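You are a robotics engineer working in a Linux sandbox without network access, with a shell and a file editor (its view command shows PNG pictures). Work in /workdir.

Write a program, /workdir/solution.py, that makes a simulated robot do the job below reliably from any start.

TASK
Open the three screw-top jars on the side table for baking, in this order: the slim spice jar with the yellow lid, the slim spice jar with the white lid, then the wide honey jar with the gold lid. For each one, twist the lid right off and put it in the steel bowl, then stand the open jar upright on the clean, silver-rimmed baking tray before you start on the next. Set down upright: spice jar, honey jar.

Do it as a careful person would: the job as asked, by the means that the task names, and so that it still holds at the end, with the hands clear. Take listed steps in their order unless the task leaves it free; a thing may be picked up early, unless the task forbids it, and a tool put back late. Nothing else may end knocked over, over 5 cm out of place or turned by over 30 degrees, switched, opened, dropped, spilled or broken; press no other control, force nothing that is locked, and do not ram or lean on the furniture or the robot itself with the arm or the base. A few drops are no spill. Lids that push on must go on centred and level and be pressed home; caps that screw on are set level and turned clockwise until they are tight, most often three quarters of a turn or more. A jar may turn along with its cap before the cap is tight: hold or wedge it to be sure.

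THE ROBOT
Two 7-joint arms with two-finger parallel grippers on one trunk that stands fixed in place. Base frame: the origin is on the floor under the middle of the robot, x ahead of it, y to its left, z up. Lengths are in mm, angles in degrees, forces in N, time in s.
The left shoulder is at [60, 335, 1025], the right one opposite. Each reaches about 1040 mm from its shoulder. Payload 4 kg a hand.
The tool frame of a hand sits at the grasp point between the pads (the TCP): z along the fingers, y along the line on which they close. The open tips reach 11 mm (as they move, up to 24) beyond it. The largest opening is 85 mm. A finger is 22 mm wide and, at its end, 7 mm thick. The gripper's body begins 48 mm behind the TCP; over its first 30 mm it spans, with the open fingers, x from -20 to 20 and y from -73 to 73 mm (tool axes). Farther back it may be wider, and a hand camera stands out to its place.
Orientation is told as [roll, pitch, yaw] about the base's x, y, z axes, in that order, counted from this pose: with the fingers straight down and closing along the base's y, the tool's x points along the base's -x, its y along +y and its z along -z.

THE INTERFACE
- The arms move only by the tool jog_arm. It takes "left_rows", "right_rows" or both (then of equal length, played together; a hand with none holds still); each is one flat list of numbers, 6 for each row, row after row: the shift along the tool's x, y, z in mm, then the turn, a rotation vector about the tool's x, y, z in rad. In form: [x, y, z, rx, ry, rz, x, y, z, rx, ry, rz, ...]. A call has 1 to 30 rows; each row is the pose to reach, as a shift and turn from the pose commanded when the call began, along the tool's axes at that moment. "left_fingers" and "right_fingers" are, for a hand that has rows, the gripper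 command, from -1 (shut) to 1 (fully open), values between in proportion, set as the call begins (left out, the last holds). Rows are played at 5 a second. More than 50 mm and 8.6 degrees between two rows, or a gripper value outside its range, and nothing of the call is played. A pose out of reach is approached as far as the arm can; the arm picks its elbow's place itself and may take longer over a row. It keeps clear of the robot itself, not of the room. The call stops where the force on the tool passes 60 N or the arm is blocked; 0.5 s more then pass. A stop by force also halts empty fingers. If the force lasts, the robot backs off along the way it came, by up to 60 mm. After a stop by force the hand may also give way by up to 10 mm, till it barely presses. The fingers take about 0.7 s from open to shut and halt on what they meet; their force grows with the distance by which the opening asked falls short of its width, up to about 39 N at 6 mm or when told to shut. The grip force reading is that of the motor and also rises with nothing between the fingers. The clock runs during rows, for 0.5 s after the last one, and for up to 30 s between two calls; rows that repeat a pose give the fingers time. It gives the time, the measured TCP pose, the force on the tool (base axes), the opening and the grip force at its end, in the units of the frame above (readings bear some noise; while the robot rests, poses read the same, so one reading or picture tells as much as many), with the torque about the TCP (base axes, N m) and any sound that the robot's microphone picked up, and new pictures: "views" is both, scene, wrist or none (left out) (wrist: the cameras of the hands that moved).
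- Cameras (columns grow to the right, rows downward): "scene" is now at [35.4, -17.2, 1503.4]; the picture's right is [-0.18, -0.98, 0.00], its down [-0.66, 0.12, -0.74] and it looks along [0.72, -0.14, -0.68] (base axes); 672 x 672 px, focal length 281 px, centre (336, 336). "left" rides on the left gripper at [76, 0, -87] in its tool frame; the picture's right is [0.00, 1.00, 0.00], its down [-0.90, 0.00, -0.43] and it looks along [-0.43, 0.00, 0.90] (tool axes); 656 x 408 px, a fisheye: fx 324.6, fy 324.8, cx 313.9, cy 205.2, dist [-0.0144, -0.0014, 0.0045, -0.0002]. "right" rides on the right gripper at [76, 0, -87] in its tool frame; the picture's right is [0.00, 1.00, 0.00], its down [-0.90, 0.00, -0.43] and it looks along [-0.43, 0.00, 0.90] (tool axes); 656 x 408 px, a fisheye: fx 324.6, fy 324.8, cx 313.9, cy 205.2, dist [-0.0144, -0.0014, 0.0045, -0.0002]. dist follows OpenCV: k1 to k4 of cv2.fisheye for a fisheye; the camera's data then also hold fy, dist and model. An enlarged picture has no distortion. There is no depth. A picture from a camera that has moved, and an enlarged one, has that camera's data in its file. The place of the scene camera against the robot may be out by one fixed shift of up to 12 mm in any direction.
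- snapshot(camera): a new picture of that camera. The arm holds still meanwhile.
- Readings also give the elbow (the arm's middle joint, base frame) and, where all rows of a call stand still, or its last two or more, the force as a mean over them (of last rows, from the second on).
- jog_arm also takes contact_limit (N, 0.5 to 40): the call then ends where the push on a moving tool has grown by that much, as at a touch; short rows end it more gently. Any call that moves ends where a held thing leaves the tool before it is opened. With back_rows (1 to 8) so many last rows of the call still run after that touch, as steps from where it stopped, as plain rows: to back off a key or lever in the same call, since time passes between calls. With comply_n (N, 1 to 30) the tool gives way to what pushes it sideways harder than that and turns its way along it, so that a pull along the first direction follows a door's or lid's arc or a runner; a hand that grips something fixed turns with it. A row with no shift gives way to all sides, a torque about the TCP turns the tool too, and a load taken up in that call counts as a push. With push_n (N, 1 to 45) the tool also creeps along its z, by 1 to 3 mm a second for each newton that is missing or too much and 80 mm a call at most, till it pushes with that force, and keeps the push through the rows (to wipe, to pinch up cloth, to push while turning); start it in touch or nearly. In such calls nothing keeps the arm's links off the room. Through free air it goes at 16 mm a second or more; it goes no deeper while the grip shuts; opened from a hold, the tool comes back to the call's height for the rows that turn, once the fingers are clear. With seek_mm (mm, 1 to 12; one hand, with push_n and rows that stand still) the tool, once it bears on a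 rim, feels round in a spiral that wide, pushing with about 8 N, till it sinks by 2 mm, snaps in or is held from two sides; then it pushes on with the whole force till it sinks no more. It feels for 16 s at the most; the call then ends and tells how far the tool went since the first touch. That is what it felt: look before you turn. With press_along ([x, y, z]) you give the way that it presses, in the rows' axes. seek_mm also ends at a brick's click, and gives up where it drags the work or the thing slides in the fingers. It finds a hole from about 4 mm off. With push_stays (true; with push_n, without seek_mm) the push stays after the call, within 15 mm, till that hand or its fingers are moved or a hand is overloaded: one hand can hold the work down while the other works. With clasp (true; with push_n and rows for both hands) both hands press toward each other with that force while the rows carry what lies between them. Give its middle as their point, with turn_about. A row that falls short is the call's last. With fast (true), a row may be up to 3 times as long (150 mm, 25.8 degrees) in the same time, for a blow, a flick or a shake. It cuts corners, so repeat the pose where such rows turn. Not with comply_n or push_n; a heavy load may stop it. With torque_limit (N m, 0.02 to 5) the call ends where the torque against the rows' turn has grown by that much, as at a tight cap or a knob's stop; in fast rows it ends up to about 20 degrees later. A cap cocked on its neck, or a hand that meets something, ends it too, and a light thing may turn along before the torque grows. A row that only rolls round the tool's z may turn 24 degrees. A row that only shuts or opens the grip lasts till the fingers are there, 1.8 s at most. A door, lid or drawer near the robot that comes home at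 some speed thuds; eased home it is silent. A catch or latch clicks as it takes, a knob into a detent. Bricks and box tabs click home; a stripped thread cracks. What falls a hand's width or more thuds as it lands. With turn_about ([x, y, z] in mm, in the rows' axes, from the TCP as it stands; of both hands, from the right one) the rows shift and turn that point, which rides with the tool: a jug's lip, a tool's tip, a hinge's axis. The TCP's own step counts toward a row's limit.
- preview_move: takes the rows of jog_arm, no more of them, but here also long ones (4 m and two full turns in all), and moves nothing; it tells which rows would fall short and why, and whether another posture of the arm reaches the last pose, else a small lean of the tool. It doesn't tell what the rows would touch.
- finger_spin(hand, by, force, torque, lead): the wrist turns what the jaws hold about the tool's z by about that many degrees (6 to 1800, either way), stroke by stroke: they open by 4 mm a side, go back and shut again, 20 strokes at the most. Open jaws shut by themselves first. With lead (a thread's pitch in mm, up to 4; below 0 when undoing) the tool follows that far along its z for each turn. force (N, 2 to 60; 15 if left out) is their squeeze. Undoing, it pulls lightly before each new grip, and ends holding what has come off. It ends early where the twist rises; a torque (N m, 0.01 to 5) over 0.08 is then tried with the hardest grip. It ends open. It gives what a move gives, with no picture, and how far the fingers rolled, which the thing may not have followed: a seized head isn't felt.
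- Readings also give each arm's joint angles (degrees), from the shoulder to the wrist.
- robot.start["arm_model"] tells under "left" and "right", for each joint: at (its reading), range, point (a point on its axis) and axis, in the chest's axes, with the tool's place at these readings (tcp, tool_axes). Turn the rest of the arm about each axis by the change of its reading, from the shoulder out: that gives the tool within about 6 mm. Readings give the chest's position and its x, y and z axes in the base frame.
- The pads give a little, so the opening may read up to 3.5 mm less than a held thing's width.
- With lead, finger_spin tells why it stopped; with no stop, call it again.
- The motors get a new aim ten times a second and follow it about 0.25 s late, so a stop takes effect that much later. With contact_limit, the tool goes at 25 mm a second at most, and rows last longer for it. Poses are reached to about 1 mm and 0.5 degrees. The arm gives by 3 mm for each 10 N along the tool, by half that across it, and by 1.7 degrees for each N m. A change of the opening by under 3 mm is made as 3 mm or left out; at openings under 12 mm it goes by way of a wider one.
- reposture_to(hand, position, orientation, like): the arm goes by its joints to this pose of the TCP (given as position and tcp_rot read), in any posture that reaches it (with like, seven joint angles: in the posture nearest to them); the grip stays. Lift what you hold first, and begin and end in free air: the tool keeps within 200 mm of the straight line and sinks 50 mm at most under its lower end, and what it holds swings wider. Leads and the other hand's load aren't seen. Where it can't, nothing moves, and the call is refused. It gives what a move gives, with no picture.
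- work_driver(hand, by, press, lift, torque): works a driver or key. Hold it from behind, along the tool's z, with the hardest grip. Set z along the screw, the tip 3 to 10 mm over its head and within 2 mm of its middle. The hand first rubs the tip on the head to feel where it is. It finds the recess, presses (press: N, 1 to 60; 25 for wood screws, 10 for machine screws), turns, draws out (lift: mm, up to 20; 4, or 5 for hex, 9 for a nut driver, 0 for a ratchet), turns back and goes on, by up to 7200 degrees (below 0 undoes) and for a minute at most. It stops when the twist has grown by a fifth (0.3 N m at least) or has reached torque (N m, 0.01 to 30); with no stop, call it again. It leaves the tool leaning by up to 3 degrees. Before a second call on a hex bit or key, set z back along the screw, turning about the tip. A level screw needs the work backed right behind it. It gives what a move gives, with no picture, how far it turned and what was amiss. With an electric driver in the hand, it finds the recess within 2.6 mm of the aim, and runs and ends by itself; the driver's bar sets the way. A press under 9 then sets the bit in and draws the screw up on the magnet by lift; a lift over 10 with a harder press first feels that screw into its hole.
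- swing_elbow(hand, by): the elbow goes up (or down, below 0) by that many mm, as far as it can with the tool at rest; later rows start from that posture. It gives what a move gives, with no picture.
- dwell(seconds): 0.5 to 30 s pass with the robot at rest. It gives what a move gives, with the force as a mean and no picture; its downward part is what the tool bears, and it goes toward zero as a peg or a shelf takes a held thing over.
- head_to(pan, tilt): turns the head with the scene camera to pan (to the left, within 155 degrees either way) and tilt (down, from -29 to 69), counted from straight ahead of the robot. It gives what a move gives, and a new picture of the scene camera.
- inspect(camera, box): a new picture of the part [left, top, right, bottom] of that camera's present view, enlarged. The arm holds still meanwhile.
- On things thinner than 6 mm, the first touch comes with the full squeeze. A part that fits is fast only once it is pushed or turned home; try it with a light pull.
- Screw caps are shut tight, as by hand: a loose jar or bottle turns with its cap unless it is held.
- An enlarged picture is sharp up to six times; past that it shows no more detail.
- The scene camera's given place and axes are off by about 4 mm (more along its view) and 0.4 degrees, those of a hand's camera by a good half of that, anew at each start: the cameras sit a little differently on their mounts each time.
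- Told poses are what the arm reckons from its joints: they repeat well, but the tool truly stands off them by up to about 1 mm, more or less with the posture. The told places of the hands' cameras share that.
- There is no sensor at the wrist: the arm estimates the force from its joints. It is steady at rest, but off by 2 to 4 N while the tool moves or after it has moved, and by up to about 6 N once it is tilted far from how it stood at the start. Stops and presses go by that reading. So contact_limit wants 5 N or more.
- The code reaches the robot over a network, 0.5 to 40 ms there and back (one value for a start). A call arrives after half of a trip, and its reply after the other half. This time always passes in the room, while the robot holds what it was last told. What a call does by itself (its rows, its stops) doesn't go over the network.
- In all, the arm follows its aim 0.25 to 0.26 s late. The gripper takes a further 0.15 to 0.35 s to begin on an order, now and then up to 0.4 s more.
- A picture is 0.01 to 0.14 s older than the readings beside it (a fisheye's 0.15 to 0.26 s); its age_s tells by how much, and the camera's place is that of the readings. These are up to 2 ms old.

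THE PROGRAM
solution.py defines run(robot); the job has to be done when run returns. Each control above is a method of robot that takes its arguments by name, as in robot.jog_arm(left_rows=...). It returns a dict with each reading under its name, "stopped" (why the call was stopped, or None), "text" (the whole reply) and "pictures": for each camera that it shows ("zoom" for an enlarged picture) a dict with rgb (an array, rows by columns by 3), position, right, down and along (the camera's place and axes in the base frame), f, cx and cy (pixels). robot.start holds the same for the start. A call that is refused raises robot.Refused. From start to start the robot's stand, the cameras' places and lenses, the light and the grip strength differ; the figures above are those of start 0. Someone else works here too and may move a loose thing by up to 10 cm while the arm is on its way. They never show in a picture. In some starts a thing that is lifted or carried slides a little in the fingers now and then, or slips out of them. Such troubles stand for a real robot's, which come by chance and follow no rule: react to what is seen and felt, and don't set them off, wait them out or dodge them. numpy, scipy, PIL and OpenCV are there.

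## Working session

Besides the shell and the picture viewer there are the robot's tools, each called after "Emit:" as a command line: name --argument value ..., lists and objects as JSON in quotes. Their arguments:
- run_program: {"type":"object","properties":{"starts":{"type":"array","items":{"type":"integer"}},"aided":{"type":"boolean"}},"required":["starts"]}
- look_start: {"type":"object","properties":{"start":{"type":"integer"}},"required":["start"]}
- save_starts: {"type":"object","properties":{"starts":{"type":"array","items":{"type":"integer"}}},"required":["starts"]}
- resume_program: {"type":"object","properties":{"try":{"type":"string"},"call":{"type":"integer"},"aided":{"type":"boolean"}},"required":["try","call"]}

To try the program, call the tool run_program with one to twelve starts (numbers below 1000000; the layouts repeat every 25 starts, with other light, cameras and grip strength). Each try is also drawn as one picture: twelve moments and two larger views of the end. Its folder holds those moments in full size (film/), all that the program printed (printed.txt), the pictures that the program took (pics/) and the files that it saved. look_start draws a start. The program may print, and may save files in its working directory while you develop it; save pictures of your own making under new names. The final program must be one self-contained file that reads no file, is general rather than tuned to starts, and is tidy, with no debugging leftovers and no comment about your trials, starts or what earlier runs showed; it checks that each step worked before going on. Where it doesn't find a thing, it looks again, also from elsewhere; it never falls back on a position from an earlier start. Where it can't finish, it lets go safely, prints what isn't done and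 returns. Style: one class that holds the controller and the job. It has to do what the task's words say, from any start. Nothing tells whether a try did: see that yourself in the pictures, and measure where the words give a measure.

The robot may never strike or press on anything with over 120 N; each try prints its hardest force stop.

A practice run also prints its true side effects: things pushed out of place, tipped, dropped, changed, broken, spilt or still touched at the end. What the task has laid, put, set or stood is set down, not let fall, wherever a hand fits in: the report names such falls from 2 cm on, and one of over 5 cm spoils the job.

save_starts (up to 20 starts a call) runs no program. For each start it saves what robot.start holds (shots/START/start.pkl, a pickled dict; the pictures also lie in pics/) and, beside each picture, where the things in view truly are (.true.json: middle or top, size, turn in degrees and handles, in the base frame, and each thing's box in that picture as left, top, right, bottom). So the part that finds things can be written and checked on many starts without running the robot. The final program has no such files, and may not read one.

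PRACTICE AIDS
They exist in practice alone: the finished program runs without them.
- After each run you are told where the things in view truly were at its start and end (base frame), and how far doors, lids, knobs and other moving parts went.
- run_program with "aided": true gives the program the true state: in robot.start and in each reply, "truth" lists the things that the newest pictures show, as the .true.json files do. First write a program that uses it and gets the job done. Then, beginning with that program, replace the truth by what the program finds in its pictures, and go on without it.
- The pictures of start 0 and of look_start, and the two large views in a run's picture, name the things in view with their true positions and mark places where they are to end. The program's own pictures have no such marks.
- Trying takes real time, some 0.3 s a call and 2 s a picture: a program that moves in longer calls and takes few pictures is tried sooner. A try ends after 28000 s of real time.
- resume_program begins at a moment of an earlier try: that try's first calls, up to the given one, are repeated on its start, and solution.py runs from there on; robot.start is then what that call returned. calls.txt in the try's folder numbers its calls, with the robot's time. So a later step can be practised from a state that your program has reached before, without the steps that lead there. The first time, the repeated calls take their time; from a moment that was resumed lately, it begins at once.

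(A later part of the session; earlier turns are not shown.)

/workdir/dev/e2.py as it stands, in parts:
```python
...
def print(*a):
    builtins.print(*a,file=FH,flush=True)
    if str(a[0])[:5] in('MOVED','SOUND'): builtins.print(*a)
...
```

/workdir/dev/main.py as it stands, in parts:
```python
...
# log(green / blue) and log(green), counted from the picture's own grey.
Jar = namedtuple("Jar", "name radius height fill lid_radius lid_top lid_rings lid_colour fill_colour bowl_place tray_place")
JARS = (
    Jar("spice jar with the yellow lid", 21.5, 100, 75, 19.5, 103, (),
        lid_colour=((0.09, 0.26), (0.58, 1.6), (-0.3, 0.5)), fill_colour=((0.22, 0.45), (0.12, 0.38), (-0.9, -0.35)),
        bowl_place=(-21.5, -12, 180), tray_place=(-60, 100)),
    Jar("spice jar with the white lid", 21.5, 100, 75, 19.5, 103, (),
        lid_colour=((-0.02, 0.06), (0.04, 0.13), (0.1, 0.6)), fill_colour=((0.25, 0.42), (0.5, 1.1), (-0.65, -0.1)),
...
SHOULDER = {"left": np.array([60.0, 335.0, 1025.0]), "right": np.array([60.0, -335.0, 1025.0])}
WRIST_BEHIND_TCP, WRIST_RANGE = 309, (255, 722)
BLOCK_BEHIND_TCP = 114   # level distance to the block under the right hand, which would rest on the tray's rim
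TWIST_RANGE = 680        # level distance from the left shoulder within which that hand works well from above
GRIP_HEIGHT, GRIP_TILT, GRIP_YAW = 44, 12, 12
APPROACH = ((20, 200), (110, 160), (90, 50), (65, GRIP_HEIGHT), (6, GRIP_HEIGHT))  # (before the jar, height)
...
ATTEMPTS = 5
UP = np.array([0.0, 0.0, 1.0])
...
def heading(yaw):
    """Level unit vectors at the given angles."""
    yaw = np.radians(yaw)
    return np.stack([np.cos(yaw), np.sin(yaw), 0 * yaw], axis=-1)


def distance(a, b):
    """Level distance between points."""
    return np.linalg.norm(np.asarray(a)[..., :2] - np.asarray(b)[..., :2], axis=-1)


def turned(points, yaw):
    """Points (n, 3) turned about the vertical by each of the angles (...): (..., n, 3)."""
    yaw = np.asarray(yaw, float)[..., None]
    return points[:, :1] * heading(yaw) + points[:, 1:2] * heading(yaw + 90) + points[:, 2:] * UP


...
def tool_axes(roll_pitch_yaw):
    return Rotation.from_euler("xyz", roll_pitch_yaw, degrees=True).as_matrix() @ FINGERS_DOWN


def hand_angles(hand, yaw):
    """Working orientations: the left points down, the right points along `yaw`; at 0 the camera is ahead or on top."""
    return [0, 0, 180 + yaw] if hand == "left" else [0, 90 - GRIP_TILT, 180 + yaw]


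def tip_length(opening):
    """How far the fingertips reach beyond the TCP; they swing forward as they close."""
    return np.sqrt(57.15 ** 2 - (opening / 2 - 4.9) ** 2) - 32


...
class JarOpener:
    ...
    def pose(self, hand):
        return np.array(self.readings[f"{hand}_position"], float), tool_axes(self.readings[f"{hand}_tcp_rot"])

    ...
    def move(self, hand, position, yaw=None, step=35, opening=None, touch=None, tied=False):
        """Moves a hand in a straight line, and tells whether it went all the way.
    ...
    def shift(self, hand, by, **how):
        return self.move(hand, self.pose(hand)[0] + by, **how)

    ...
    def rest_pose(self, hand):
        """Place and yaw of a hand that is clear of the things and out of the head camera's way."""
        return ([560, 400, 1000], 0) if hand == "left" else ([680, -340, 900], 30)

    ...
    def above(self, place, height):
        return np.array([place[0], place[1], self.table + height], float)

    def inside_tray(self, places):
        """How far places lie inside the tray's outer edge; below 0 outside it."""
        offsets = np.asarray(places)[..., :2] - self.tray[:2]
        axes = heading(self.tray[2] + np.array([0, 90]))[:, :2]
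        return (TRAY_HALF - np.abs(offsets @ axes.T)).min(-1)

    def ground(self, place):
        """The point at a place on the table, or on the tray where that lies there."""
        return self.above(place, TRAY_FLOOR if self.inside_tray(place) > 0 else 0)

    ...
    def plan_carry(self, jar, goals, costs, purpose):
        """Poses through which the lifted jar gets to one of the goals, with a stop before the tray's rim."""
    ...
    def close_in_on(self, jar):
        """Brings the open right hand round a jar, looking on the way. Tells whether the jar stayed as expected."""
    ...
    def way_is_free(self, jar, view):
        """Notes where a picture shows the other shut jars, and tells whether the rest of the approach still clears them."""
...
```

```bash
cd /workdir; sed -n 330,640p dev/main.py
```

```text
    poses = grid((*around[:2], 0), (half, half, 88), (14, 14, 8))
    pose, _ = climb(score(3), poses[in_batches(score(6), poses).argmax()], (4, 4, 2), 2)
    pose, fit = climb(score(0), pose, (1, 1, 0.5), 2)
    floor = placed(pose[None], grid(TRAY_FLOOR * UP, (*TRAY_HALF - 40, 0), 20))
    clean = sample(colour_match(view, TRAY_COLOUR), project(view, floor)).mean()
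    return pose if fit > 0.45 and clean > 0.4 else None


def measure_slide(jar, before, foot_before, after, foot_after):
    """How far a held jar has sunk in the fingers since an earlier picture; infinite where it no longer looks alike.

    The feet are where the jar stood then, and where it would be now had it stayed put in the fingers.
    """
    def skin(view, foot, sunk):
        heights, angles = grid((68, sight(view, foot)), (32, 60), (1.5, 5)).T
        radii = np.interp(heights, (jar.fill + 3, LID_UNDERSIDE), (jar.radius, jar.lid_radius - 2))
        points = foot + radii[:, None] * heading(angles) + (heights - sunk[:, None])[..., None] * UP
        texture = sample(cv2.GaussianBlur(view["colour"], (0, 0), 3), project(view, points)) * (3, 1.5, 1)
        texture = (texture - texture.mean(1, keepdims=True)).reshape(len(sunk), -1)
        return texture / (np.linalg.norm(texture, axis=1, keepdims=True) + 1e-6)

    slides = np.arange(-8.0, 45.0)
    likeness = skin(after, foot_after, slides) @ skin(before, foot_before, np.zeros(1))[0]
    return slides[likeness.argmax()] if likeness.max() > 0.55 else np.inf


# ----------------------------------------------------------------------------------------------------- the job

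class JarOpener:
    """Drives the arms and cameras, keeps track of the things on the table and does the job."""

    def __init__(self, robot):
        self.robot = robot
        self.readings = dict(robot.start)
        self.aim = {hand: self.pose(hand) for hand in SHOULDER}
        self.held = dict.fromkeys(SHOULDER)  # for each hand, the jar whose body or lid it holds
        self.grip_yaw = GRIP_YAW
        self.head_view, self.table_seen = None, None  # the table's height as the head camera has it
        self.left_camera_error, self.times_measured = np.zeros(3), 0  # a running mean, in the tool frame
        self.table, self.table_felt = None, False
        self.bowl = self.tray = None
        self.jars = {}  # where each jar stands
        self.opened, self.lids_in_bowl, self.on_tray = set(), set(), set()

    def run(self):
        try:
            self.unfold_arms()
            self.find_things()
            for jar in JARS:
                self.hold_for_opening(jar)
                self.twist_lid_off(jar)
                self.put_lid_in_bowl(jar)
                self.put_on_tray(jar)
            self.check_result()
        except (RuntimeError, self.robot.Refused) as trouble:
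            print(f"Stopped: {trouble}")
            self.let_go()
        steps = ((self.opened, "open the {}"), (self.lids_in_bowl, "put the lid of the {} in the bowl"),
                 (self.on_tray, "stand the {} on the tray"))
        undone = [step.format(jar.name) for jar in JARS for done, step in steps if jar not in done]
        print("Not done: " + "; ".join(undone) if undone else "All jars stand open on the tray, their lids lie in the bowl.")

    # ---- arms

    def call(self, control, **arguments):
        reply = getattr(self.robot, control)(**arguments)
        self.readings.update(reply)
        return reply

    def pose(self, hand):
        return np.array(self.readings[f"{hand}_position"], float), tool_axes(self.readings[f"{hand}_tcp_rot"])

    def row(self, start, axes, position, target_axes):
        return np.r_[axes.T @ (position - start), Rotation.from_matrix(axes.T @ target_axes).as_rotvec()]

    def move(self, hand, position, yaw=None, step=35, opening=None, touch=None, tied=False):
        """Moves a hand in a straight line, and tells whether it went all the way.

        It may end early at a push of `touch` newtons, or by trouble with what it holds; else that is an error.
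        A hand that is `tied` to the other by what both hold goes by its commanded pose, not the measured one.
        """
        for _ in range(4):
            start, axes = self.aim[hand] if tied else self.pose(hand)
            target = np.array(position, float), axes if yaw is None else tool_axes(hand_angles(hand, yaw))
            row = self.row(start, axes, *target)
            count = int(np.ceil(max(np.linalg.norm(row[:3]) / step, np.degrees(np.linalg.norm(row[3:])) / 8.2, 1)))
            parts = np.minimum(np.arange(1, min(count + 1, 30) + 1) / count, 1)
            arguments = {f"{hand}_rows": np.outer(parts, row).ravel().tolist()}
            if opening is not None:
                arguments[f"{hand}_fingers"] = min(opening / 42.5 - 1, 1)
            if touch:
                arguments["contact_limit"] = touch
            stopped = self.call("jog_arm", **arguments)["stopped"]
            self.aim[hand] = self.pose(hand) if stopped else target
            if stopped and not (touch or self.held[hand]):
                raise RuntimeError(f"the {hand} hand was held up ({stopped})")
            miss = self.row(*self.pose(hand), *target)
            arrived = tied or (np.linalg.norm(miss[:3]) < 4 and np.linalg.norm(miss[3:]) < 0.04)
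            if stopped or arrived or (self.held[hand] and parts[-1] == 1):
                return arrived and not stopped
        raise RuntimeError(f"the {hand} hand can't reach {np.round(position)}")

    def shift(self, hand, by, **how):
        return self.move(hand, self.pose(hand)[0] + by, **how)

    def set_fingers(self, hand, opening):
        self.call("jog_arm", **{f"{hand}_rows": [0.0] * 6, f"{hand}_fingers": min(opening / 42.5 - 1, 1)})

    def grips(self, hand, radius):
        """Whether the fingers are shut on something of that radius."""
        return -4.5 < self.readings[f"{hand}_width"] - 2 * radius < 2

    def is_empty(self, hand):
        return self.readings[f"{hand}_width"] < 8

    def can_follow(self, hand, poses):
        """Whether the arm can go through these poses (x, y, z, yaw) from where it is."""
        rows = [self.row(*self.pose(hand), pose[:3], tool_axes(hand_angles(hand, pose[3]))) for pose in poses]
        return "fall short" not in self.robot.preview_move(**{f"{hand}_rows": np.ravel(rows).tolist()})["text"]

    def rest_pose(self, hand):
        """Place and yaw of a hand that is clear of the things and out of the head camera's way."""
        return ([560, 400, 1000], 0) if hand == "left" else ([680, -340, 900], 30)

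    def unfold_arms(self):
        """Takes both arms to their rest poses, in postures that leave the wrists room to work."""
        for hand, posture in (("left", [0, 35, 0, 75, 0, 70, -40]), ("right", [-20, 60, -20, 130, 0, -80, 20])):
            position, yaw = self.rest_pose(hand)
            for higher in (0, 60, 120):
                try:
                    self.call("reposture_to", hand=hand, position=(position + higher * UP).tolist(),
                              orientation=hand_angles(hand, yaw), like=posture)
                    break
                except self.robot.Refused:
                    self.shift(hand, 40 * UP)
            if np.linalg.norm(self.pose(hand)[0] - position) > 4:
                self.move(hand, position, yaw)

    def rest(self, hand):
        """Takes an empty hand straight up above the things, then to its rest pose."""
        position = self.pose(hand)[0]
        if position[2] < self.table + 150:
            self.move(hand, self.above(position, 160))
        if hand == "right" and position[0] < self.rest_pose(hand)[0][0] - 40:
            self.shift(hand, 90 * heading(self.grip_yaw) + 30 * UP)
        self.move(hand, *self.rest_pose(hand), step=45)

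    # ---- what is where

    def above(self, place, height):
        return np.array([place[0], place[1], self.table + height], float)

    def inside_tray(self, places):
        """How far places lie inside the tray's outer edge; below 0 outside it."""
        offsets = np.asarray(places)[..., :2] - self.tray[:2]
        axes = heading(self.tray[2] + np.array([0, 90]))[:, :2]
        return (TRAY_HALF - np.abs(offsets @ axes.T)).min(-1)

    def ground(self, place):
        """The point at a place on the table, or on the tray where that lies there."""
        return self.above(place, TRAY_FLOOR if self.inside_tray(place) > 0 else 0)

    def look(self, hand):
        view = develop(self.call("snapshot", camera=hand)["pictures"][hand])
        if hand == "left":
            view["position"] -= self.pose(hand)[1] @ self.left_camera_error
        return view

    def turn_head(self, pan):
        self.head_view = develop(self.call("head_to", pan=pan, tilt=50)["pictures"]["scene"])

    def zoom(self, point, half):
        """Enlarged head-camera picture that reaches `half` mm to either side of a point."""
        size = np.array(self.head_view["rgb"].shape[1::-1])
        reach = min(half * pixels_per_mm(self.head_view, point), size.min() / 2)
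        middle = np.clip(project(self.head_view, point), reach, size - reach)
        box = [int(edge) for edge in (*middle - reach, *middle + reach)]
        view = develop(self.call("inspect", camera="scene", box=box)["pictures"]["zoom"])
        if self.table:
            view["position"][2] += self.table - self.table_seen
        return view

    def search(self, name, find, point, view=None):
        """Finds a thing with the head camera: near a point first, then round about, then with the left camera."""
        found = find(view or self.zoom(point, 320), point)
        for aside in (0, 250, -250):
            if found is None:
                self.turn_head(aside / 12)
                around = point + (0, aside, 0)
                found = find(self.zoom(around, 400), around)
        if found is None and self.table and not self.held["left"]:
            for sideways in (60, -60):
                spot = self.above(point + (-60, sideways, 0), 300)
                spot[:2] += (SHOULDER["left"] - spot)[:2] * max(0, 1 - 620 / distance(spot, SHOULDER["left"]))
                self.move("left", spot, 0, step=45)
                found = find(self.look("left"), point)
                if found is not None:
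                    break
            self.rest("left")
        if found is None:
            raise RuntimeError(f"the {name} is nowhere to be seen")
        return found

    def locate_tray(self, view=None):
        self.tray = self.search("clean tray", lambda v, at: find_tray(v, at, 140), self.above(self.tray, 0), view)

    def locate_jar(self, jar, view=None):
        self.jars[jar] = self.search(jar.name, lambda v, at: find_jar(v, jar, jar not in self.opened, at, 150),
                                     self.ground(self.jars[jar]), view)

    def find_things(self):
        """Finds the bowl, whose size tells the table's height, and then the tray and the jars."""
        ahead = np.array([760.0, 0.0, 700.0])
        self.turn_head(0)
        view = self.zoom(ahead, 480)
        self.bowl = self.search("bowl", lambda v, at: find_bowl(v, at, 380, 100), ahead, view)
        self.table = self.table_seen = ahead[2] = self.bowl[2]
        self.tray = self.search("clean tray", lambda v, at: find_tray(v, at, 300), ahead, view)
        for jar in JARS:
            self.jars[jar] = self.search(jar.name, lambda v, at: find_jar(v, jar, True, at, 400), ahead, view)

    def survey(self):
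        """Looks, with both hands at rest, where the bowl, the tray and the jars still to be done are now."""
        view = self.zoom(self.above(np.mean([self.bowl, self.tray, *self.jars.values()], axis=0), 0), 480)
        self.bowl = self.search("bowl", lambda v, at: find_bowl(v, at, 150), self.above(self.bowl, 0), view)
        self.locate_tray(view)
        for jar in JARS:
            if jar not in self.on_tray:
                self.locate_jar(jar, view)
            elif (foot := find_jar(view, jar, False, self.ground(self.jars[jar]), 150)) is not None:
                self.jars[jar] = foot

    # ---- planning

    def clearance(self, hand, poses, opening, ignore=None, load=0):
        """Gap between the things on the table and a hand at poses (x, y, z, yaw), with a jar of radius `load` in it."""
        spheres = hand_spheres(opening)
        if load:
            spheres = np.vstack([spheres, (-25, 0, 0, load + 2), (25, 0, 0, load + 2)])
        centres = poses[..., None, :3] + turned(spheres[:, :3] @ tool_axes(hand_angles(hand, 0)).T, poses[..., 3])
        things = [(self.bowl, BOWL_RADIUS + 3, BOWL_HEIGHT)]
        things += [(place, jar.radius, jar.lid_top + 2) for jar, place in self.jars.items() if jar != ignore]
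        gaps = [np.hypot(np.maximum(distance(centres, place) - radius, 0), np.maximum(centres[..., 2] - self.table - top, 0))
                for place, radius, top in things]
        return (np.min(gaps, axis=0) - spheres[:, 3]).min(-1)

    def choose_path(self, hand, paths, costs, purpose, **hand_shape):
        """Of paths through poses (x, y, z, yaw), a cheap one that the arm can follow well clear of the things."""
        between = np.linspace(paths[:, :-1], paths[:, 1:], 7, axis=2).reshape(len(paths), -1, 4)
        gaps = in_batches(lambda batch: self.clearance(hand, batch, **hand_shape).min(1), between, 500)
        wrists = between[..., :3] - WRIST_BEHIND_TCP * turned(tool_axes(hand_angles(hand, 0)).T[2:], between[..., 3])[..., 0, :]
        stretch = np.linalg.norm(wrists - SHOULDER[hand], axis=-1)[:, 1:]
        usable = (gaps > 0) & (stretch.min(1) > WRIST_RANGE[0]) & (stretch.max(1) < WRIST_RANGE[1])
        ranking = [i for i in np.argsort(costs - 10 * np.minimum(gaps, 22)) if usable[i]]
        for i in ranking[:10] + ranking[10:400:20]:
            if self.can_follow(hand, paths[i]):
                return paths[i]
        raise RuntimeError(f"there is no free way to {purpose}")

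    def approach_path(self, jar, yaw):
        foot = self.ground(self.jars[jar])
        return np.array([(*foot - before * heading(yaw) + height * UP, yaw) for before, height in APPROACH])

    def plan_grasp(self, jar, preferred):
        """Direction from which the right hand can take a jar."""
        yaws = np.arange(-18, 73, 6)
        paths = np.array([self.approach_path(jar, yaw) for yaw in yaws])
        return self.choose_path("right", paths, np.abs(yaws - preferred), f"grip the {jar.name}",
                                opening=2 * jar.radius + 24, ignore=jar)[0, 3]

    def plan_carry(self, jar, goals, costs, purpose):
        """Poses through which the lifted jar gets to one of the goals, with a stop before the tray's rim."""
        start = np.r_[self.pose("right")[0], self.grip_yaw]
        paths, totals = [], []
        for goal, cost in sorted(zip(goals, costs), key=lambda pair: pair[1])[:120]:
            for yaw, (dx, dy) in product((-6, 12, 24, 40, 56), ((0, 0), (0, 70), (0, -70), (70, 0), (-70, 0))):
                end = np.r_[goal[:2], start[2], yaw]
                paths.append((start, (start + end) / 2 + (dx, dy, 0, 0), end))
                on_rim = abs(self.inside_tray(end[:3] - BLOCK_BEHIND_TCP * heading(yaw))) < 32
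                totals.append(cost + abs(yaw - GRIP_YAW) + np.hypot(dx, dy) / 2 + 150 * on_rim)
        _, via, end = self.choose_path("right", np.array(paths), np.array(totals), purpose,
                                       opening=2 * jar.radius + 20, ignore=jar, load=jar.radius)
        line = np.vstack([np.linspace(start, via, 25)[1:], np.linspace(via, end, 25)[1:]])
        depth = self.inside_tray(line)
        stops = [np.argmax(depth > -jar.radius - 20) - 1, len(line) - 1]
        if distance(via, (start + end) / 2) > 1:
            stops.append(23)
        return [line[i] for i in sorted(set(stops)) if i > 1]

    def fit_for_twisting(self, jar, places, margin):
        """Whether the left hand reaches a jar at these places, with room for its fingers round the lid."""
        room = [distance(places, place) - other.lid_radius for other, place in self.jars.items() if other != jar]
        return (distance(places, SHOULDER["left"]) < TWIST_RANGE - margin) & (np.min(room, axis=0) > jar.lid_radius + 30 + margin)

    def route_to_work_spot(self, jar):
        """Way to a free spot among the things where the lid can be twisted; empty once the jar is at one."""
        if self.fit_for_twisting(jar, self.jars[jar], 0) and self.grip_yaw <= 42:
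            return []
        front = np.median([self.bowl[0]] + [place[0] for other, place in self.jars.items() if other not in self.on_tray])
        spots = grid((front + 10, self.jars[jar][1]), (45, 400), 15)
        spots = spots[self.fit_for_twisting(jar, spots, 15) & (self.inside_tray(spots) < -jar.radius - 25)]
        if not len(spots):
            raise RuntimeError(f"there is no free spot for opening the {jar.name}")
        return self.plan_carry(jar, spots, distance(spots, self.jars[jar]), f"bring the {jar.name} in reach")

    def route_to_tray(self, jar):
        """Way to a free place on the tray as it lies now; empty once the jar is over one."""
        self.locate_tray()
        if self.inside_tray(self.jars[jar]) > jar.radius + 25:
            return []
```

```bash
cd /workdir; sed -n 640,1000p dev/main.py
```

```text
            return []
        offsets = grid((*jar.tray_place, 0), (150, 300, 0), 15)
        places = self.tray + turned(offsets, self.tray[2])
        inside = self.inside_tray(places) > jar.radius + 33
        return self.plan_carry(jar, places[inside], distance(offsets, jar.tray_place)[inside], f"put the {jar.name} on the tray")

    # ---- jars

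    def grasp(self, jar):
        """Takes a jar's body from the side with the right hand."""
        self.grip_yaw = self.plan_grasp(jar, GRIP_YAW)
        for _ in range(ATTEMPTS):
            if self.close_in_on(jar):
                self.set_fingers("right", 0)
                if self.grips("right", jar.radius):
                    self.held["right"] = jar
                    return
            if self.pose("right")[0][2] < self.table + 100:
                self.withdraw(jar)
            self.rest("right")
            self.survey()
            self.grip_yaw = self.plan_grasp(jar, GRIP_YAW)
        raise RuntimeError(f"the {jar.name} couldn't be gripped")

    def close_in_on(self, jar):
        """Brings the open right hand round a jar, looking on the way. Tells whether the jar stayed as expected."""
        for stage, (step, search, tolerance) in enumerate(((45, 0, 0), (35, 60, 45), (35, 40, 14), (25, 0, 0), (15, 16, 12))):
            *position, yaw = self.approach_path(jar, self.grip_yaw)[stage]
            self.move("right", position, yaw, step, opening=2 * jar.radius + 24)
            if not search:
                continue
            view = self.look("right")
            foot = find_jar(view, jar, jar not in self.opened, self.ground(self.jars[jar]), search, in_depth=True)
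            if foot is None or distance(foot, self.jars[jar]) > tolerance:
                return False
            if not self.table_felt:
                self.table = foot[2]
            self.jars[jar] = foot
            if stage < 3 and not self.way_is_free(jar, view):
                return False
        return self.move("right", self.ground(self.jars[jar]) + GRIP_HEIGHT * UP, self.grip_yaw, step=10)

    def way_is_free(self, jar, view):
        """Notes where a picture shows the other shut jars, and tells whether the rest of the approach still clears them."""
        for other in JARS:
            if other != jar and other not in self.opened:
                foot = find_jar(view, other, True, self.ground(self.jars[other]), 130, in_depth=True)
                if foot is not None and abs(foot[2] - self.ground(foot)[2]) < 10:
                    self.jars[other] = foot
        path = self.approach_path(jar, self.grip_yaw)
        return self.clearance("right", np.linspace(path[2], path[-1], 10), 2 * jar.radius + 24, ignore=jar).min() > -2

    def withdraw(self, jar):
        """Opens the right hand and takes it back from a jar and up."""
        self.held["right"] = None
        self.set_fingers("right", 2 * jar.radius + 24)
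        self.shift("right", -70 * heading(self.grip_yaw) + 20 * UP, step=20)
        self.shift("right", -30 * heading(self.grip_yaw) + 100 * UP)

    def carry(self, jar, lift, route_on):
        """Lifts the held jar, follows `route_on(jar)` until that is empty and stands the jar down, still gripped.

        A jar that slides far is stood down early. Tells whether the jar still sits in the fingers as it did.
        """
        before, foot = self.look("right"), self.ground(self.jars[jar])
        position, axes = self.pose("right")
        in_hand = axes.T @ (foot - position)
        route, slide = [np.r_[position + lift * UP, self.grip_yaw]], np.inf
        for leg in range(12):
            *goal, self.grip_yaw = route.pop(0)
            arrived = self.move("right", goal, self.grip_yaw, step=25 if leg else 10)
            position, axes = self.pose("right")
            self.jars[jar] = position + axes @ in_hand
            steady = arrived and self.grips("right", jar.radius)
            slide = measure_slide(jar, before, foot, self.look("right"), self.jars[jar]) if steady else np.inf
            if slide > MAX_SLIDE or not (route := route or route_on(jar)):
                break
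        self.stand_down(jar)
        return abs(slide) <= 2

    def stand_down(self, jar):
        """Lowers the right hand until the jar in it stands."""
        self.call("dwell", seconds=0.5)
        if self.is_empty("right"):
            return
        lowest = self.ground(self.jars[jar])[2] + GRIP_HEIGHT - 10
        touched_at = np.inf
        for _ in range(3):
            position = self.pose("right")[0]
            if self.move("right", (*position[:2], lowest), step=4, touch=TOUCH):
                return
            height = self.pose("right")[0][2]
            if height < lowest + 14 or height > touched_at - 2:
                return
            touched_at = height

    def hold_for_opening(self, jar):
        """Ends with the jar standing on the table in the right hand, where the left hand can twist its lid."""
        for _ in range(ATTEMPTS):
            if not self.held["right"]:
                self.grasp(jar)
            if not self.route_to_work_spot(jar):
                return
            if not self.carry(jar, LIFT_ON_TABLE, self.route_to_work_spot):
                self.withdraw(jar)
        raise RuntimeError(f"the {jar.name} couldn't be brought in reach of the left hand")

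    def put_on_tray(self, jar):
        for _ in range(ATTEMPTS):
            if not self.held["right"]:
                self.grasp(jar)
            self.carry(jar, LIFT_OVER_RIM, self.route_to_tray)
            self.withdraw(jar)
            self.rest("right")
            self.survey()
            if self.inside_tray(self.jars[jar]) > jar.radius + 12:
                self.on_tray.add(jar)
                return
        raise RuntimeError(f"the {jar.name} couldn't be put on the tray")

    # ---- lids

    def centre_over_lid(self, jar, lid, yaw):
        """Middle of a lid, from a picture at each end of a stroke: the turn shows the camera's own error."""
        seen, axes = [], []
        for turn in (HALF_STROKE, -HALF_STROKE):
            self.move("left", lid + 85 * UP, yaw + turn, step=45, opening=2 * jar.lid_radius + 20)
            seen.append(fit_lid(self.look("left"), jar, lid))
            axes.append(self.pose("left")[1])
        if seen[0] is None or seen[1] is None:
            return lid
        error = np.r_[np.linalg.solve((axes[0] - axes[1])[:2, :2], (seen[0] - seen[1])[:2]), 0]
        if np.linalg.norm(error) > 10:
            return lid
        self.times_measured += 1
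        self.left_camera_error += error / self.times_measured
        return seen[0] - axes[0] @ error

    def feel_lid(self, jar, lid):
        """Height of the underside of a lid on its jar, from a touch on its top with shut fingers."""
        to_tcp = jar.lid_top - LID_UNDERSIDE + tip_length(0)
        self.move("left", lid + (to_tcp + 22) * UP, opening=0)
        if self.move("left", lid + (to_tcp - 14) * UP, step=3, touch=TOUCH):
            raise RuntimeError(f"the lid of the {jar.name} isn't where it was seen")
        height = self.pose("left")[0][2] - to_tcp
        self.shift("left", 12 * UP)
        self.set_fingers("left", 2 * jar.lid_radius + 20)
        return height

    def twist_lid_off(self, jar):
        """Turns the lid stroke by stroke until it lifts freely. Ends with it well above the jar."""
        lid = self.centre_over_lid(jar, self.ground(self.jars[jar]) + LID_UNDERSIDE * UP, self.grip_yaw)
        lid[2] = self.feel_lid(jar, lid)
        self.table += lid[2] - LID_UNDERSIDE - self.ground(lid)[2]
        self.table_felt, self.jars[jar] = True, lid
        grip, holder = lid + (3 + tip_length(2 * jar.lid_radius)) * UP, self.pose("right")[0]
        for stroke in range(12):
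            self.move("left", grip, self.grip_yaw - HALF_STROKE, step=8, tied=stroke > 0)
            self.set_fingers("left", 0)
            if not self.grips("right", jar.radius):
                raise RuntimeError(f"the right hand lost hold of the {jar.name}")
            self.held["left"] = jar
            grip = self.felt_middle(jar, grip, holder) + (stroke < 4) * THREAD_RISE * UP
            self.move("left", grip, self.grip_yaw + HALF_STROKE, tied=True)
            grip = self.felt_middle(jar, grip, holder)
            if stroke >= 2 and self.grips("left", jar.lid_radius) and self.lift_if_free(grip):
                self.opened.add(jar)
                return
            self.held["left"] = None
            self.set_fingers("left", 2 * jar.lid_radius + 18)
        raise RuntimeError(f"the lid of the {jar.name} doesn't come off")

    def felt_middle(self, jar, grip, holder):
        """`grip`, corrected by how far the gripped lid has drawn both hands along the left one's closing line."""
        position, axes = self.pose("left")
        drawn = (position - grip - (self.pose("right")[0] - holder)) @ axes[:, 1]
        return grip + np.clip(drawn, -3, 3) * axes[:, 1] if self.grips("left", jar.lid_radius) else grip

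    def lift_if_free(self, grip):
        """Pulls at the lid, and lifts it off unless the jar comes along."""
        apart = self.pose("left")[0][2] - self.pose("right")[0][2]
        self.move("left", grip + 12 * UP, step=6, tied=True)
        if self.pose("left")[0][2] - self.pose("right")[0][2] - apart > 6:
            if self.move("left", grip + 32 * UP, step=6, touch=15, tied=True) or self.is_empty("left"):
                return True
        self.move("left", grip, step=6, tied=True)
        return False

    def hover_over_bowl(self):
        """Takes the left hand over the bowl, following it if it has been moved, and gives the picture from there."""
        self.move("left", self.above(self.pose("left")[0], LID_TRAVEL_HEIGHT))
        for _ in range(ATTEMPTS):
            if not self.move("left", self.above(self.bowl - (20, 0, 0), LID_TRAVEL_HEIGHT), 0):
                continue
            view, expected = self.look("left"), self.above(self.bowl, 0)
            self.bowl = find_bowl(view, expected, 130)
            if self.bowl is None:
                self.move("left", *self.rest_pose("left"))
                self.bowl = self.search("bowl", lambda v, at: find_bowl(v, at, 200), expected)
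            elif distance(self.bowl, expected) < 25:
                return view
        raise RuntimeError("the bowl doesn't stay in place")

    def lay_lid_in_bowl(self, jar):
        """Sets the held lid down in the bowl, beside the others. Gives that place, or None if the lid has slipped."""
        for _ in range(ATTEMPTS):
            self.hover_over_bowl()
            bowl, (dx, dy, yaw) = self.above(self.bowl, 0), jar.bowl_place
            rest = bowl + (dx, dy, BOWL_FLOOR + 3 + tip_length(2 * jar.lid_radius))
            self.move("left", rest + 110 * UP, yaw - 180)
            again = find_bowl(self.look("left"), bowl, 110)
            if again is None or distance(again, bowl) < 8:
                break
        if self.grips("left", jar.lid_radius):
            self.move("left", rest + 30 * UP, step=25)
        for _ in range(3):
            if not self.is_empty("left") and self.pose("left")[0][2] > rest[2] + 8:
                self.move("left", rest - 6 * UP, step=4, touch=TOUCH)
        held = not self.is_empty("left")
        self.held["left"] = None
        self.set_fingers("left", 2 * jar.lid_radius + 9)
        self.shift("left", 70 * UP, step=20)
        return rest if held else None

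    def put_lid_in_bowl(self, jar):
        for _ in range(ATTEMPTS):
            laid = self.lay_lid_in_bowl(jar)
            seen = find_lid(self.hover_over_bowl(), jar, self.above(self.bowl, BOWL_FLOOR), 55)
            if any(place is not None and distance(place, self.bowl) < BOWL_RADIUS - 20 for place in (seen, laid)):
                self.lids_in_bowl.add(jar)
                self.rest("left")
                return
            self.pick_up_lid(jar, self.find_stray_lid(jar))
        raise RuntimeError(f"the lid of the {jar.name} couldn't be put in the bowl")

    def find_stray_lid(self, jar):
        """Looks for a lid that has slipped: on its jar, then on the table with the right hand out of the way."""
        mouth = self.ground(self.jars[jar]) + (LID_UNDERSIDE + 5) * UP
        self.move("left", mouth + 100 * UP, self.grip_yaw, opening=85)
        lid = find_lid(self.look("left"), jar, mouth, 10)
        if lid is not None:
            return lid
        if self.held["right"]:
            self.rest("left")
            self.withdraw(jar)
            self.rest("right")
        for place, height in product((self.jars[jar], self.bowl), (220, 300)):
            self.move("left", self.above(place - (40, 0, 0), height), 0)
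            lid = find_lid(self.look("left"), jar, self.above(place, 0), 260)
            if lid is not None and distance(lid, self.bowl) > BOWL_RADIUS - 20:
                return self.ground(lid)
        raise RuntimeError(f"the lid of the {jar.name} has slipped and is nowhere to be seen")

    def pick_up_lid(self, jar, lid):
        """Takes a lid that lies loose on the table or on its jar with the left hand."""
        opening, to_tcp = 2 * jar.lid_radius + 20, 3 + tip_length(2 * jar.lid_radius)
        if lid[2] > self.table + LID_UNDERSIDE:
            lid = self.centre_over_lid(jar, lid, self.grip_yaw)
            lid[2], yaw = self.feel_lid(jar, lid + 8 * UP), self.grip_yaw
        else:
            self.move("left", self.above(lid, LID_TRAVEL_HEIGHT), 0, opening=opening)
            closer = find_lid(self.look("left"), jar, lid, 20)
            lid = lid if closer is None else closer
            yaws = np.arange(-120, 91, 15)
            paths = np.array([[(*lid + height * UP, yaw) for height in (LID_TRAVEL_HEIGHT, to_tcp)] for yaw in yaws])
            *position, yaw = self.choose_path("left", paths, np.abs(yaws), "pick up the lid", opening=opening)[0]
            self.move("left", position, yaw)
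        self.move("left", lid + (to_tcp + 25) * UP, yaw)
        self.move("left", lid + to_tcp * UP, step=4, touch=TOUCH)
        self.set_fingers("left", 0)
        self.held["left"] = jar
        self.shift("left", 30 * UP, step=6, touch=12)

    # ---- the end

    def check_result(self):
        """Looks once more for each open jar, and puts one back that has left the tray."""
        view = self.zoom(self.above(self.tray, 0), 320)
        for jar in JARS:
            self.on_tray.remove(jar)
            self.locate_jar(jar, view)
            if self.inside_tray(self.jars[jar]) > jar.radius:
                self.on_tray.add(jar)
            else:
                self.put_on_tray(jar)

    def let_go(self):
        """Sets down what the hands hold, opens them and takes them clear, as far as that is possible."""
        def free_left():
            jar = self.held["left"]
            if jar in self.opened:
                self.move("left", self.above(self.pose("left")[0], LID_TRAVEL_HEIGHT))
                self.move("left", self.above(self.bowl, LID_TRAVEL_HEIGHT), 0)
                self.move("left", self.above(self.bowl, 20), step=5, touch=TOUCH)
            self.held["left"] = None
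            self.set_fingers("left", min(self.readings["left_width"] + 14, 85))
            self.rest("left")

        def free_right():
            jar = self.held["right"]
            if jar:
                self.stand_down(jar)
            if self.pose("right")[0][2] < self.table + 100:
                self.withdraw(jar or JARS[-1])
            self.rest("right")

        for release in (free_left, free_right) if self.table else ():
            try:
                release()
            except (RuntimeError, self.robot.Refused) as trouble:
                print(f"While letting go: {trouble}")


def run(robot):
    JarOpener(robot).run()
```

```bash
cd /workdir; cp dev/main.py dev/main_019.py; python3 - <<'EOF'
import re
p='dev/main.py'; s=open(p).read()
def rep(a,b):
    global s
    assert s.count(a)==1,(s.count(a),a)
    s=s.replace(a,b)

rep('''BLOCK_BEHIND_TCP = 114 ''','''TRAVEL_X = 650           # nearer to the trunk, the right arm is folded too tightly to go sideways
BLOCK_BEHIND_TCP = 114 ''')

rep('''def tip_length(opening):''','''def wrist_in_range(hand, poses):
    """Whether the wrist is neither too near to the shoulder nor too far from it at poses (x, y, z, yaw)."""
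    pointing = turned(tool_axes(hand_angles(hand, 0)).T[2:], poses[..., 3])[..., 0, :]
    stretch = np.linalg.norm(poses[..., :3] - WRIST_BEHIND_TCP * pointing - SHOULDER[hand], axis=-1)
    return (WRIST_RANGE[0] < stretch) & (stretch < WRIST_RANGE[1])


def tip_length(opening):''')

rep('''        wrists = between[..., :3] - WRIST_BEHIND_TCP * turned(tool_axes(hand_angles(hand, 0)).T[2:], between[..., 3])[..., 0, :]
        stretch = np.linalg.norm(wrists - SHOULDER[hand], axis=-1)[:, 1:]
        usable = (gaps > 0) & (stretch.min(1) > WRIST_RANGE[0]) & (stretch.max(1) < WRIST_RANGE[1])
''','''        usable = (gaps > 0) & wrist_in_range(hand, between[:, 1:]).all(1)
''')

rep('''        if hand == "right" and position[0] < self.rest_pose(hand)[0][0] - 40:
            self.shift(hand, 90 * heading(self.grip_yaw) + 30 * UP)
''','''        if hand == "right" and position[0] < TRAVEL_X - 10:
            self.move(hand, self.above((TRAVEL_X, position[1]), 200))
''')

rep('''        return np.array([(*foot - before * heading(yaw) + height * UP, yaw) for before, height in APPROACH])
''','''        path = np.array([(*foot - before * heading(yaw) + height * UP, yaw) for before, height in APPROACH])
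        path[0, 0] = max(path[0, 0], TRAVEL_X)
        return path
''')

rep('''                totals.append(cost + abs(yaw - GRIP_YAW) + np.hypot(dx, dy) / 2 + 150 * on_rim)
''','''                cramped = not wrist_in_range("right", np.r_[self.above(end[:3] - 70 * heading(yaw), 170), yaw])
                totals.append(cost + abs(yaw - GRIP_YAW) + np.hypot(dx, dy) / 2 + 150 * on_rim + 1000 * cramped)
''')

rep('''        self.shift("right", -70 * heading(self.grip_yaw) + 20 * UP, step=20)
        self.shift("right", -30 * heading(self.grip_yaw) + 100 * UP)
''','''        self.shift("right", -60 * heading(self.grip_yaw) + 20 * UP, step=20)
        self.move("right", self.above(self.pose("right")[0], 160))
''')

rep('''        for _ in range(ATTEMPTS):
            if self.close_in_on(jar):''','''        for attempt in range(ATTEMPTS):
            if self.close_in_on(jar, wary=attempt == 0):''')

rep('''    def close_in_on(self, jar):
        """Brings the open right hand round a jar, looking on the way. Tells whether the jar stayed as expected."""
        for stage, (step, search, tolerance) in enumerate(((45, 0, 0), (35, 60, 45), (35, 40, 14), (25, 0, 0), (15, 16, 12))):
''','''    def close_in_on(self, jar, wary):
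        """Brings the open right hand round a jar, looking on the way. Tells whether all stayed as expected.

        When `wary`, it also counts as unexpected that a jar next to it can't be seen.
        """
        stages = ((45, 0, 0), (35, 60, 45), (35, 40, 14), (25, 0, 0), (15, 16, 12))
        for stage, (step, search, tolerance) in enumerate(stages):
''')
rep('''            if stage < 3 and not self.way_is_free(jar, view):''','''            if stage < 3 and not self.way_is_free(jar, view, wary and stage == 1):''')
rep('''    def way_is_free(self, jar, view):
        """Notes where a picture shows the other shut jars, and tells whether the rest of the approach still clears them."""
''','''    def way_is_free(self, jar, view, wary):
        """Notes where a picture shows the other shut jars, and tells whether the approach still clears them."""
''')
rep('''                if foot is not None and abs(foot[2] - self.ground(foot)[2]) < 10:
                    self.jars[other] = foot
''','''                height_error = np.inf if foot is None else abs(foot[2] - self.ground(foot)[2])
                if height_error < 10:
                    self.jars[other] = foot
                elif wary and height_error > 30 and distance(self.jars[other], self.jars[jar]) < 200:
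                    return False
''')
open(p,'w').write(s)
EOF
awk 'length>120{print FILENAME": "FNR": "length}' dev/main.py; cat dev/trace.py; cat dev/shuffle.py dev/mkshuffle.py
```

```text
dev/main.py: 15: 124
dev/main.py: 399: 125
dev/main.py: 581: 125
dev/main.py: 632: 130
dev/main.py: 638: 121
dev/main.py: 653: 129


# ---- development trace
import builtins, json, time
np.set_printoptions(precision=1, suppress=True, linewidth=250)
_F = open('out.txt', 'w')
def _log(*a): builtins.print(*a, file=_F, flush=True)
def _short(x):
    if isinstance(x, Jar): return x.name.split()[-2]
    if isinstance(x, dict): return 'view'
    if callable(x): return 'fn'
    if isinstance(x, np.ndarray) and x.size > 16: return 'arr%s' % (x.shape,)
    if isinstance(x, (list, tuple)):
        try: return str(np.array(x, float)).replace('\n', '')
        except Exception: return 'seq'
    return str(x).replace('\n', '')
def _wrap(fn, name, skip=0, enter=False):
    def w(*a, **k):
        s = name + '(' + ', '.join([_short(x) for x in a[skip:]] + [f'{n}={_short(v)}' for n, v in k.items()]) + ')'
        if enter: _log('>>', s)
        t = time.process_time(); r = fn(*a, **k)
        if not enter or r is not None: _log('     =', s, '->', _short(r), '%.1fs' % (time.process_time() - t))
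        return r
    return w
for _n in 'find_jar find_lid fit_lid find_bowl find_tray measure_slide'.split(): globals()[_n] = _wrap(globals()[_n], _n)
for _n in 'find_things survey check_result grasp withdraw carry stand_down twist_lid_off put_lid_in_bowl lay_lid_in_bowl find_stray_lid pick_up_lid put_on_tray let_go centre_over_lid feel_lid lift_if_free close_in_on'.split():
    setattr(JarOpener, _n, _wrap(getattr(JarOpener, _n), _n, 1, True))
for _n in 'choose_path can_follow way_is_free'.split(): setattr(JarOpener, _n, _wrap(getattr(JarOpener, _n), _n, 1))
_call = JarOpener.call; _N = [0]
def _traced(self, control, **k):
    r = _call(self, control, **k); _N[0] += 1; t = self.readings
    h = k.get('hand') or ('left' if 'left_rows' in k else 'right' if 'right_rows' in k else None)
    s = f"{_N[0]:3d} t={t['time_s']:.1f} {control} {k.get('camera', '')}"
    if h: s += f"{h} p={t[h+'_position']} r={t[h+'_tcp_rot']} F={t[h+'_contact_force']} w={t[h+'_width']} q={np.round(t[h+'_joint angles']).astype(int).tolist()}"
    if h == 'left' and self.held['right'] and t['left_position'][2] < 840: s += f" R={t['right_position']}"
    if r['stopped']: s += ' STOP ' + r['stopped'][:150]
    s += ''.join(' SOUND ' + l for l in r['text'].split('\n') if 'sound' in l)
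    _log(s)
    if r.get('pictures') and r.get('truth'):
        _log('       truth', '; '.join(f"{o['name']} {np.array(o.get('centre', o.get('top')))} {o.get('tilt', '')}" for o in r['truth'] if o['name'] not in ('floured tray', 'cooling rack')))
    return r
JarOpener.call = _traced


# ---- test harness: the robot itself moves things, then the job runs with the old beliefs
import copy
def move_jar(j, jar, d):
    goal = j.jars[jar] + (*d, 0); j.grasp(jar)
    for _ in range(3):
        route = lambda _: [] if distance(j.jars[jar], goal) < 8 else j.plan_carry(jar, [goal], [0], 'shuffle')
        j.carry(jar, 18, route); break
    j.withdraw(jar); j.rest('right')
def drag(j, at, d, slack):
    d = np.r_[d, 0.]; j.move('left', j.above(at, 170), 0, opening=0)
    j.move('left', j.above(at, 60)); j.move('left', j.above(at, 15), step=3, touch=6); j.shift('left', 4 * UP)
    j.shift('left', d * (1 + slack / np.linalg.norm(d)), step=8); j.shift('left', -10 * d / np.linalg.norm(d)); j.rest('left')
def run(robot):
    j = JarOpener(robot); key = tuple(robot.start['left_position'])
    seen = len(robot.start['text'])
    j.unfold_arms(); j.find_things()
    plan = SCENES[SCENE_OF(robot)]; print('scene', plan); _log('SCENE', plan)
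    old = copy.deepcopy((j.jars, j.bowl, j.tray, j.table))
    for what, *d in plan:
        if what == 'bowl': drag(j, j.bowl, d, 42); j.survey()
        elif what == 'tray':
            u = np.array(d) / np.linalg.norm(d); edge = min((TRAY_HALF - 35) / np.maximum(abs(u), 1e-3))
            drag(j, j.tray[:2] + edge * u - (60 * (abs(u[0]) < .3), 0), d, 15); j.survey()
        elif what == 'drop':
            jar = JARS[d[0]]; orig = j.lay_lid_in_bowl; state = []
            def lay(which, jar=jar, d=d):
                if which == jar and not state:
                    state.append(1); j.move('left', j.pose('left')[0] + (*d[1:], 0)); j.set_fingers('left', 85); j.set_fingers('left', 0)
                return orig(which)
            j.lay_lid_in_bowl = lay
        else: move_jar(j, JARS[what], d); j.survey()
    j.jars, j.bowl, j.tray, j.table = old
    j.unfold_arms = j.find_things = lambda: None
    _log('JOB'); j.run()
import json,sys,glob
scenes=eval(sys.argv[1])
keys={s:json.load(open(sorted(glob.glob(f'/workdir/runs/*_start{s}/pics/000_scene.json'))[0]))['position'] for s in scenes}
src=open('/workdir/dev/main.py').read()+open('/workdir/dev/trace.py').read()+open('/workdir/dev/shuffle.py').read()
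src+=f"\nSCENES={scenes!r}\nKEYS={keys!r}\ndef SCENE_OF(robot): return min(KEYS,key=lambda s:np.linalg.norm(np.subtract(KEYS[s],robot.start['pictures']['scene']['position'])))\n"
open('/workdir/solution.py','w').write(src)
```

```bash
cd /workdir; python3 - <<'EOF'
p='dev/main.py'; s=open(p).read()
def rep(a,b):
    global s
    assert s.count(a)==1,(s.count(a),a)
    s=s.replace(a,b)
rep('''Jar = namedtuple("Jar", "name radius height fill lid_radius lid_top lid_rings lid_colour fill_colour bowl_place tray_place")
''','''Jar = namedtuple("Jar", "name radius height fill lid_radius lid_top lid_rings "
                        "lid_colour fill_colour bowl_place tray_place")
''')
rep('''        print("Not done: " + "; ".join(undone) if undone else "All jars stand open on the tray, their lids lie in the bowl.")
''','''        print("Not done: " + "; ".join(undone) if undone else "The jars stand open on the tray, the lids lie in the bowl.")
''')
rep('''        print("Not done: " + "; ".join(undone) if undone else "The jars stand open on the tray, the lids lie in the bowl.")
''','''        if undone:
            print("Not done: " + "; ".join(undone))
        else:
            print("All jars stand open on the tray, their lids lie in the bowl.")
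''')
rep('''        gaps = [np.hypot(np.maximum(distance(centres, place) - radius, 0), np.maximum(centres[..., 2] - self.table - top, 0))
                for place, radius, top in things]
''','''        heights = centres[..., 2] - self.table
        gaps = [np.hypot(np.maximum(distance(centres, place) - radius, 0), np.maximum(heights - top, 0))
                for place, radius, top in things]
''')
rep('''        return (distance(places, SHOULDER["left"]) < TWIST_RANGE - margin) & (np.min(room, axis=0) > jar.lid_radius + 30 + margin)
''','''        in_reach = distance(places, SHOULDER["left"]) < TWIST_RANGE - margin
        return in_reach & (np.min(room, axis=0) > jar.lid_radius + 30 + margin)
''')
rep('''        front = np.median([self.bowl[0]] + [place[0] for other, place in self.jars.items() if other not in self.on_tray])
''','''        front = np.median([self.bowl[0]] + [self.jars[other][0] for other in JARS if other not in self.on_tray])
''')
rep('''        inside = self.inside_tray(places) > jar.radius + 33
        return self.plan_carry(jar, places[inside], distance(offsets, jar.tray_place)[inside], f"put the {jar.name} on the tray")
''','''        inside, costs = self.inside_tray(places) > jar.radius + 33, distance(offsets, jar.tray_place)
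        return self.plan_carry(jar, places[inside], costs[inside], f"put the {jar.name} on the tray")
''')
open(p,'w').write(s)
EOF
awk 'length>120{print FILENAME": "FNR": "length}' dev/main.py; python3 -m pyflakes dev/main.py 2>&1 | head; ls -d runs/020*; for d in runs/020*; do grep -h SCENE $d/out.txt | head -1; head -c 600 $d/printed.txt; done
```

```text
python3.13: No module named pyflakes
runs/020_start44
runs/020_start45
runs/020_start46
runs/020_start47
runs/020_start48
runs/020_start49
runs/020_start50
runs/020_start51
runs/020_start52
runs/020_start53
runs/020_start54
runs/020_start55
SCENE [(0, 70, 40)]
scene [(0, 70, 40)]
Stopped: the right hand can't reach [484. -97. 873.]
Not done: open the honey jar; put the lid of the honey jar in the bowl; stand the honey jar on the tray
SCENE [(0, -80, 0)]
scene [(0, -80, 0)]
All jars stand open on the tray, their lids lie in the bowl.
SCENE [(1, -80, 50)]
scene [(1, -80, 50)]
Stopped: the right hand can't reach [ 680 -340  900]
Not done: open the spice jar with the white lid; put the lid of the spice jar with the white lid in the bowl; stand the spice jar with the white lid on the tray; open the honey jar; put the lid of the honey jar in the bowl; stand the honey jar on the tray
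SCENE [(0, 0, -50)]
scene [(0, 0, -50)]
All jars stand open on the tray, their lids lie in the bowl.
SCENE [(2, 60, -70)]
scene [(2, 60, -70)]
All jars stand open on the tray, their lids lie in the bowl.
SCENE [('bowl', -40, -60)]
scene [('bowl', -40, -60)]
All jars stand open on the tray, their lids lie in the bowl.
SCENE [('bowl', 0, 90)]
scene [('bowl', 0, 90)]
All jars stand open on the tray, their lids lie in the bowl.
SCENE [('tray', -70, 0)]
scene [('tray', -70, 0)]
Traceback (most recent call last):
  File "solution.py", line 1021, in run
    drag(j, j.tray[:2] + edge * u - (60 * (abs(u[0]) < .3), 0), d, 15); j.survey()
    ~~~~^^^^^^^^^^^^^^^^^^^^^^^^^^^^^^^^^^^^^^^^^^^^^^^^^^^^^^^^^^^^^^
  File "solution.py", line 1008, in drag
    d = np.r_[d, 0.]; j.move('left', j.above(at, 170), 0, opening=0)
scene [('tray', 0, 80)]
Traceback (most recent call last):
  File "solution.py", line 1021, in run
    drag(j, j.tray[:2] + edge * u - (60 * (abs(u[0]) < .3), 0), d, 15); j.survey()
    ~~~~^^^^^^^^^^^^^^^^^^^^^^^^^^^^^^^^^^^^^^^^^^^^^^^^^^^^^^^^^^^^^^
  File "solution.py", line 1008, in drag
    d = np.r_[d, 0.]; j.move('left', j.above(at, 170), 0, opening=0)
scene [(1, 80, 40)]
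All jars stand open on the tray, their lids lie in the bowl.
SCENE [('drop', 1, 0, 70)]
scene [('drop', 1, 0, 70)]
All jars stand open on the tray, their lids lie in the bowl.
SCENE [('drop', 2, -10, 90)]
scene [('drop', 2, -10, 90)]
All jars stand open on the tray, their lids lie in the bowl.
```

```bash
cd /workdir; python3 dev/mkshuffle.py "{44:[(0,70,40)],46:[(1,-80,50)],45:[(2,-70,60)],47:[(1,-70,-50)],48:[(2,-70,-30)],49:[(0,-60,-50)],50:[(1,-50,60)],51:[('bowl',-70,-70)]}"; python3 -c "import ast;ast.parse(open('solution.py').read())"
```

```text
(no output)
```

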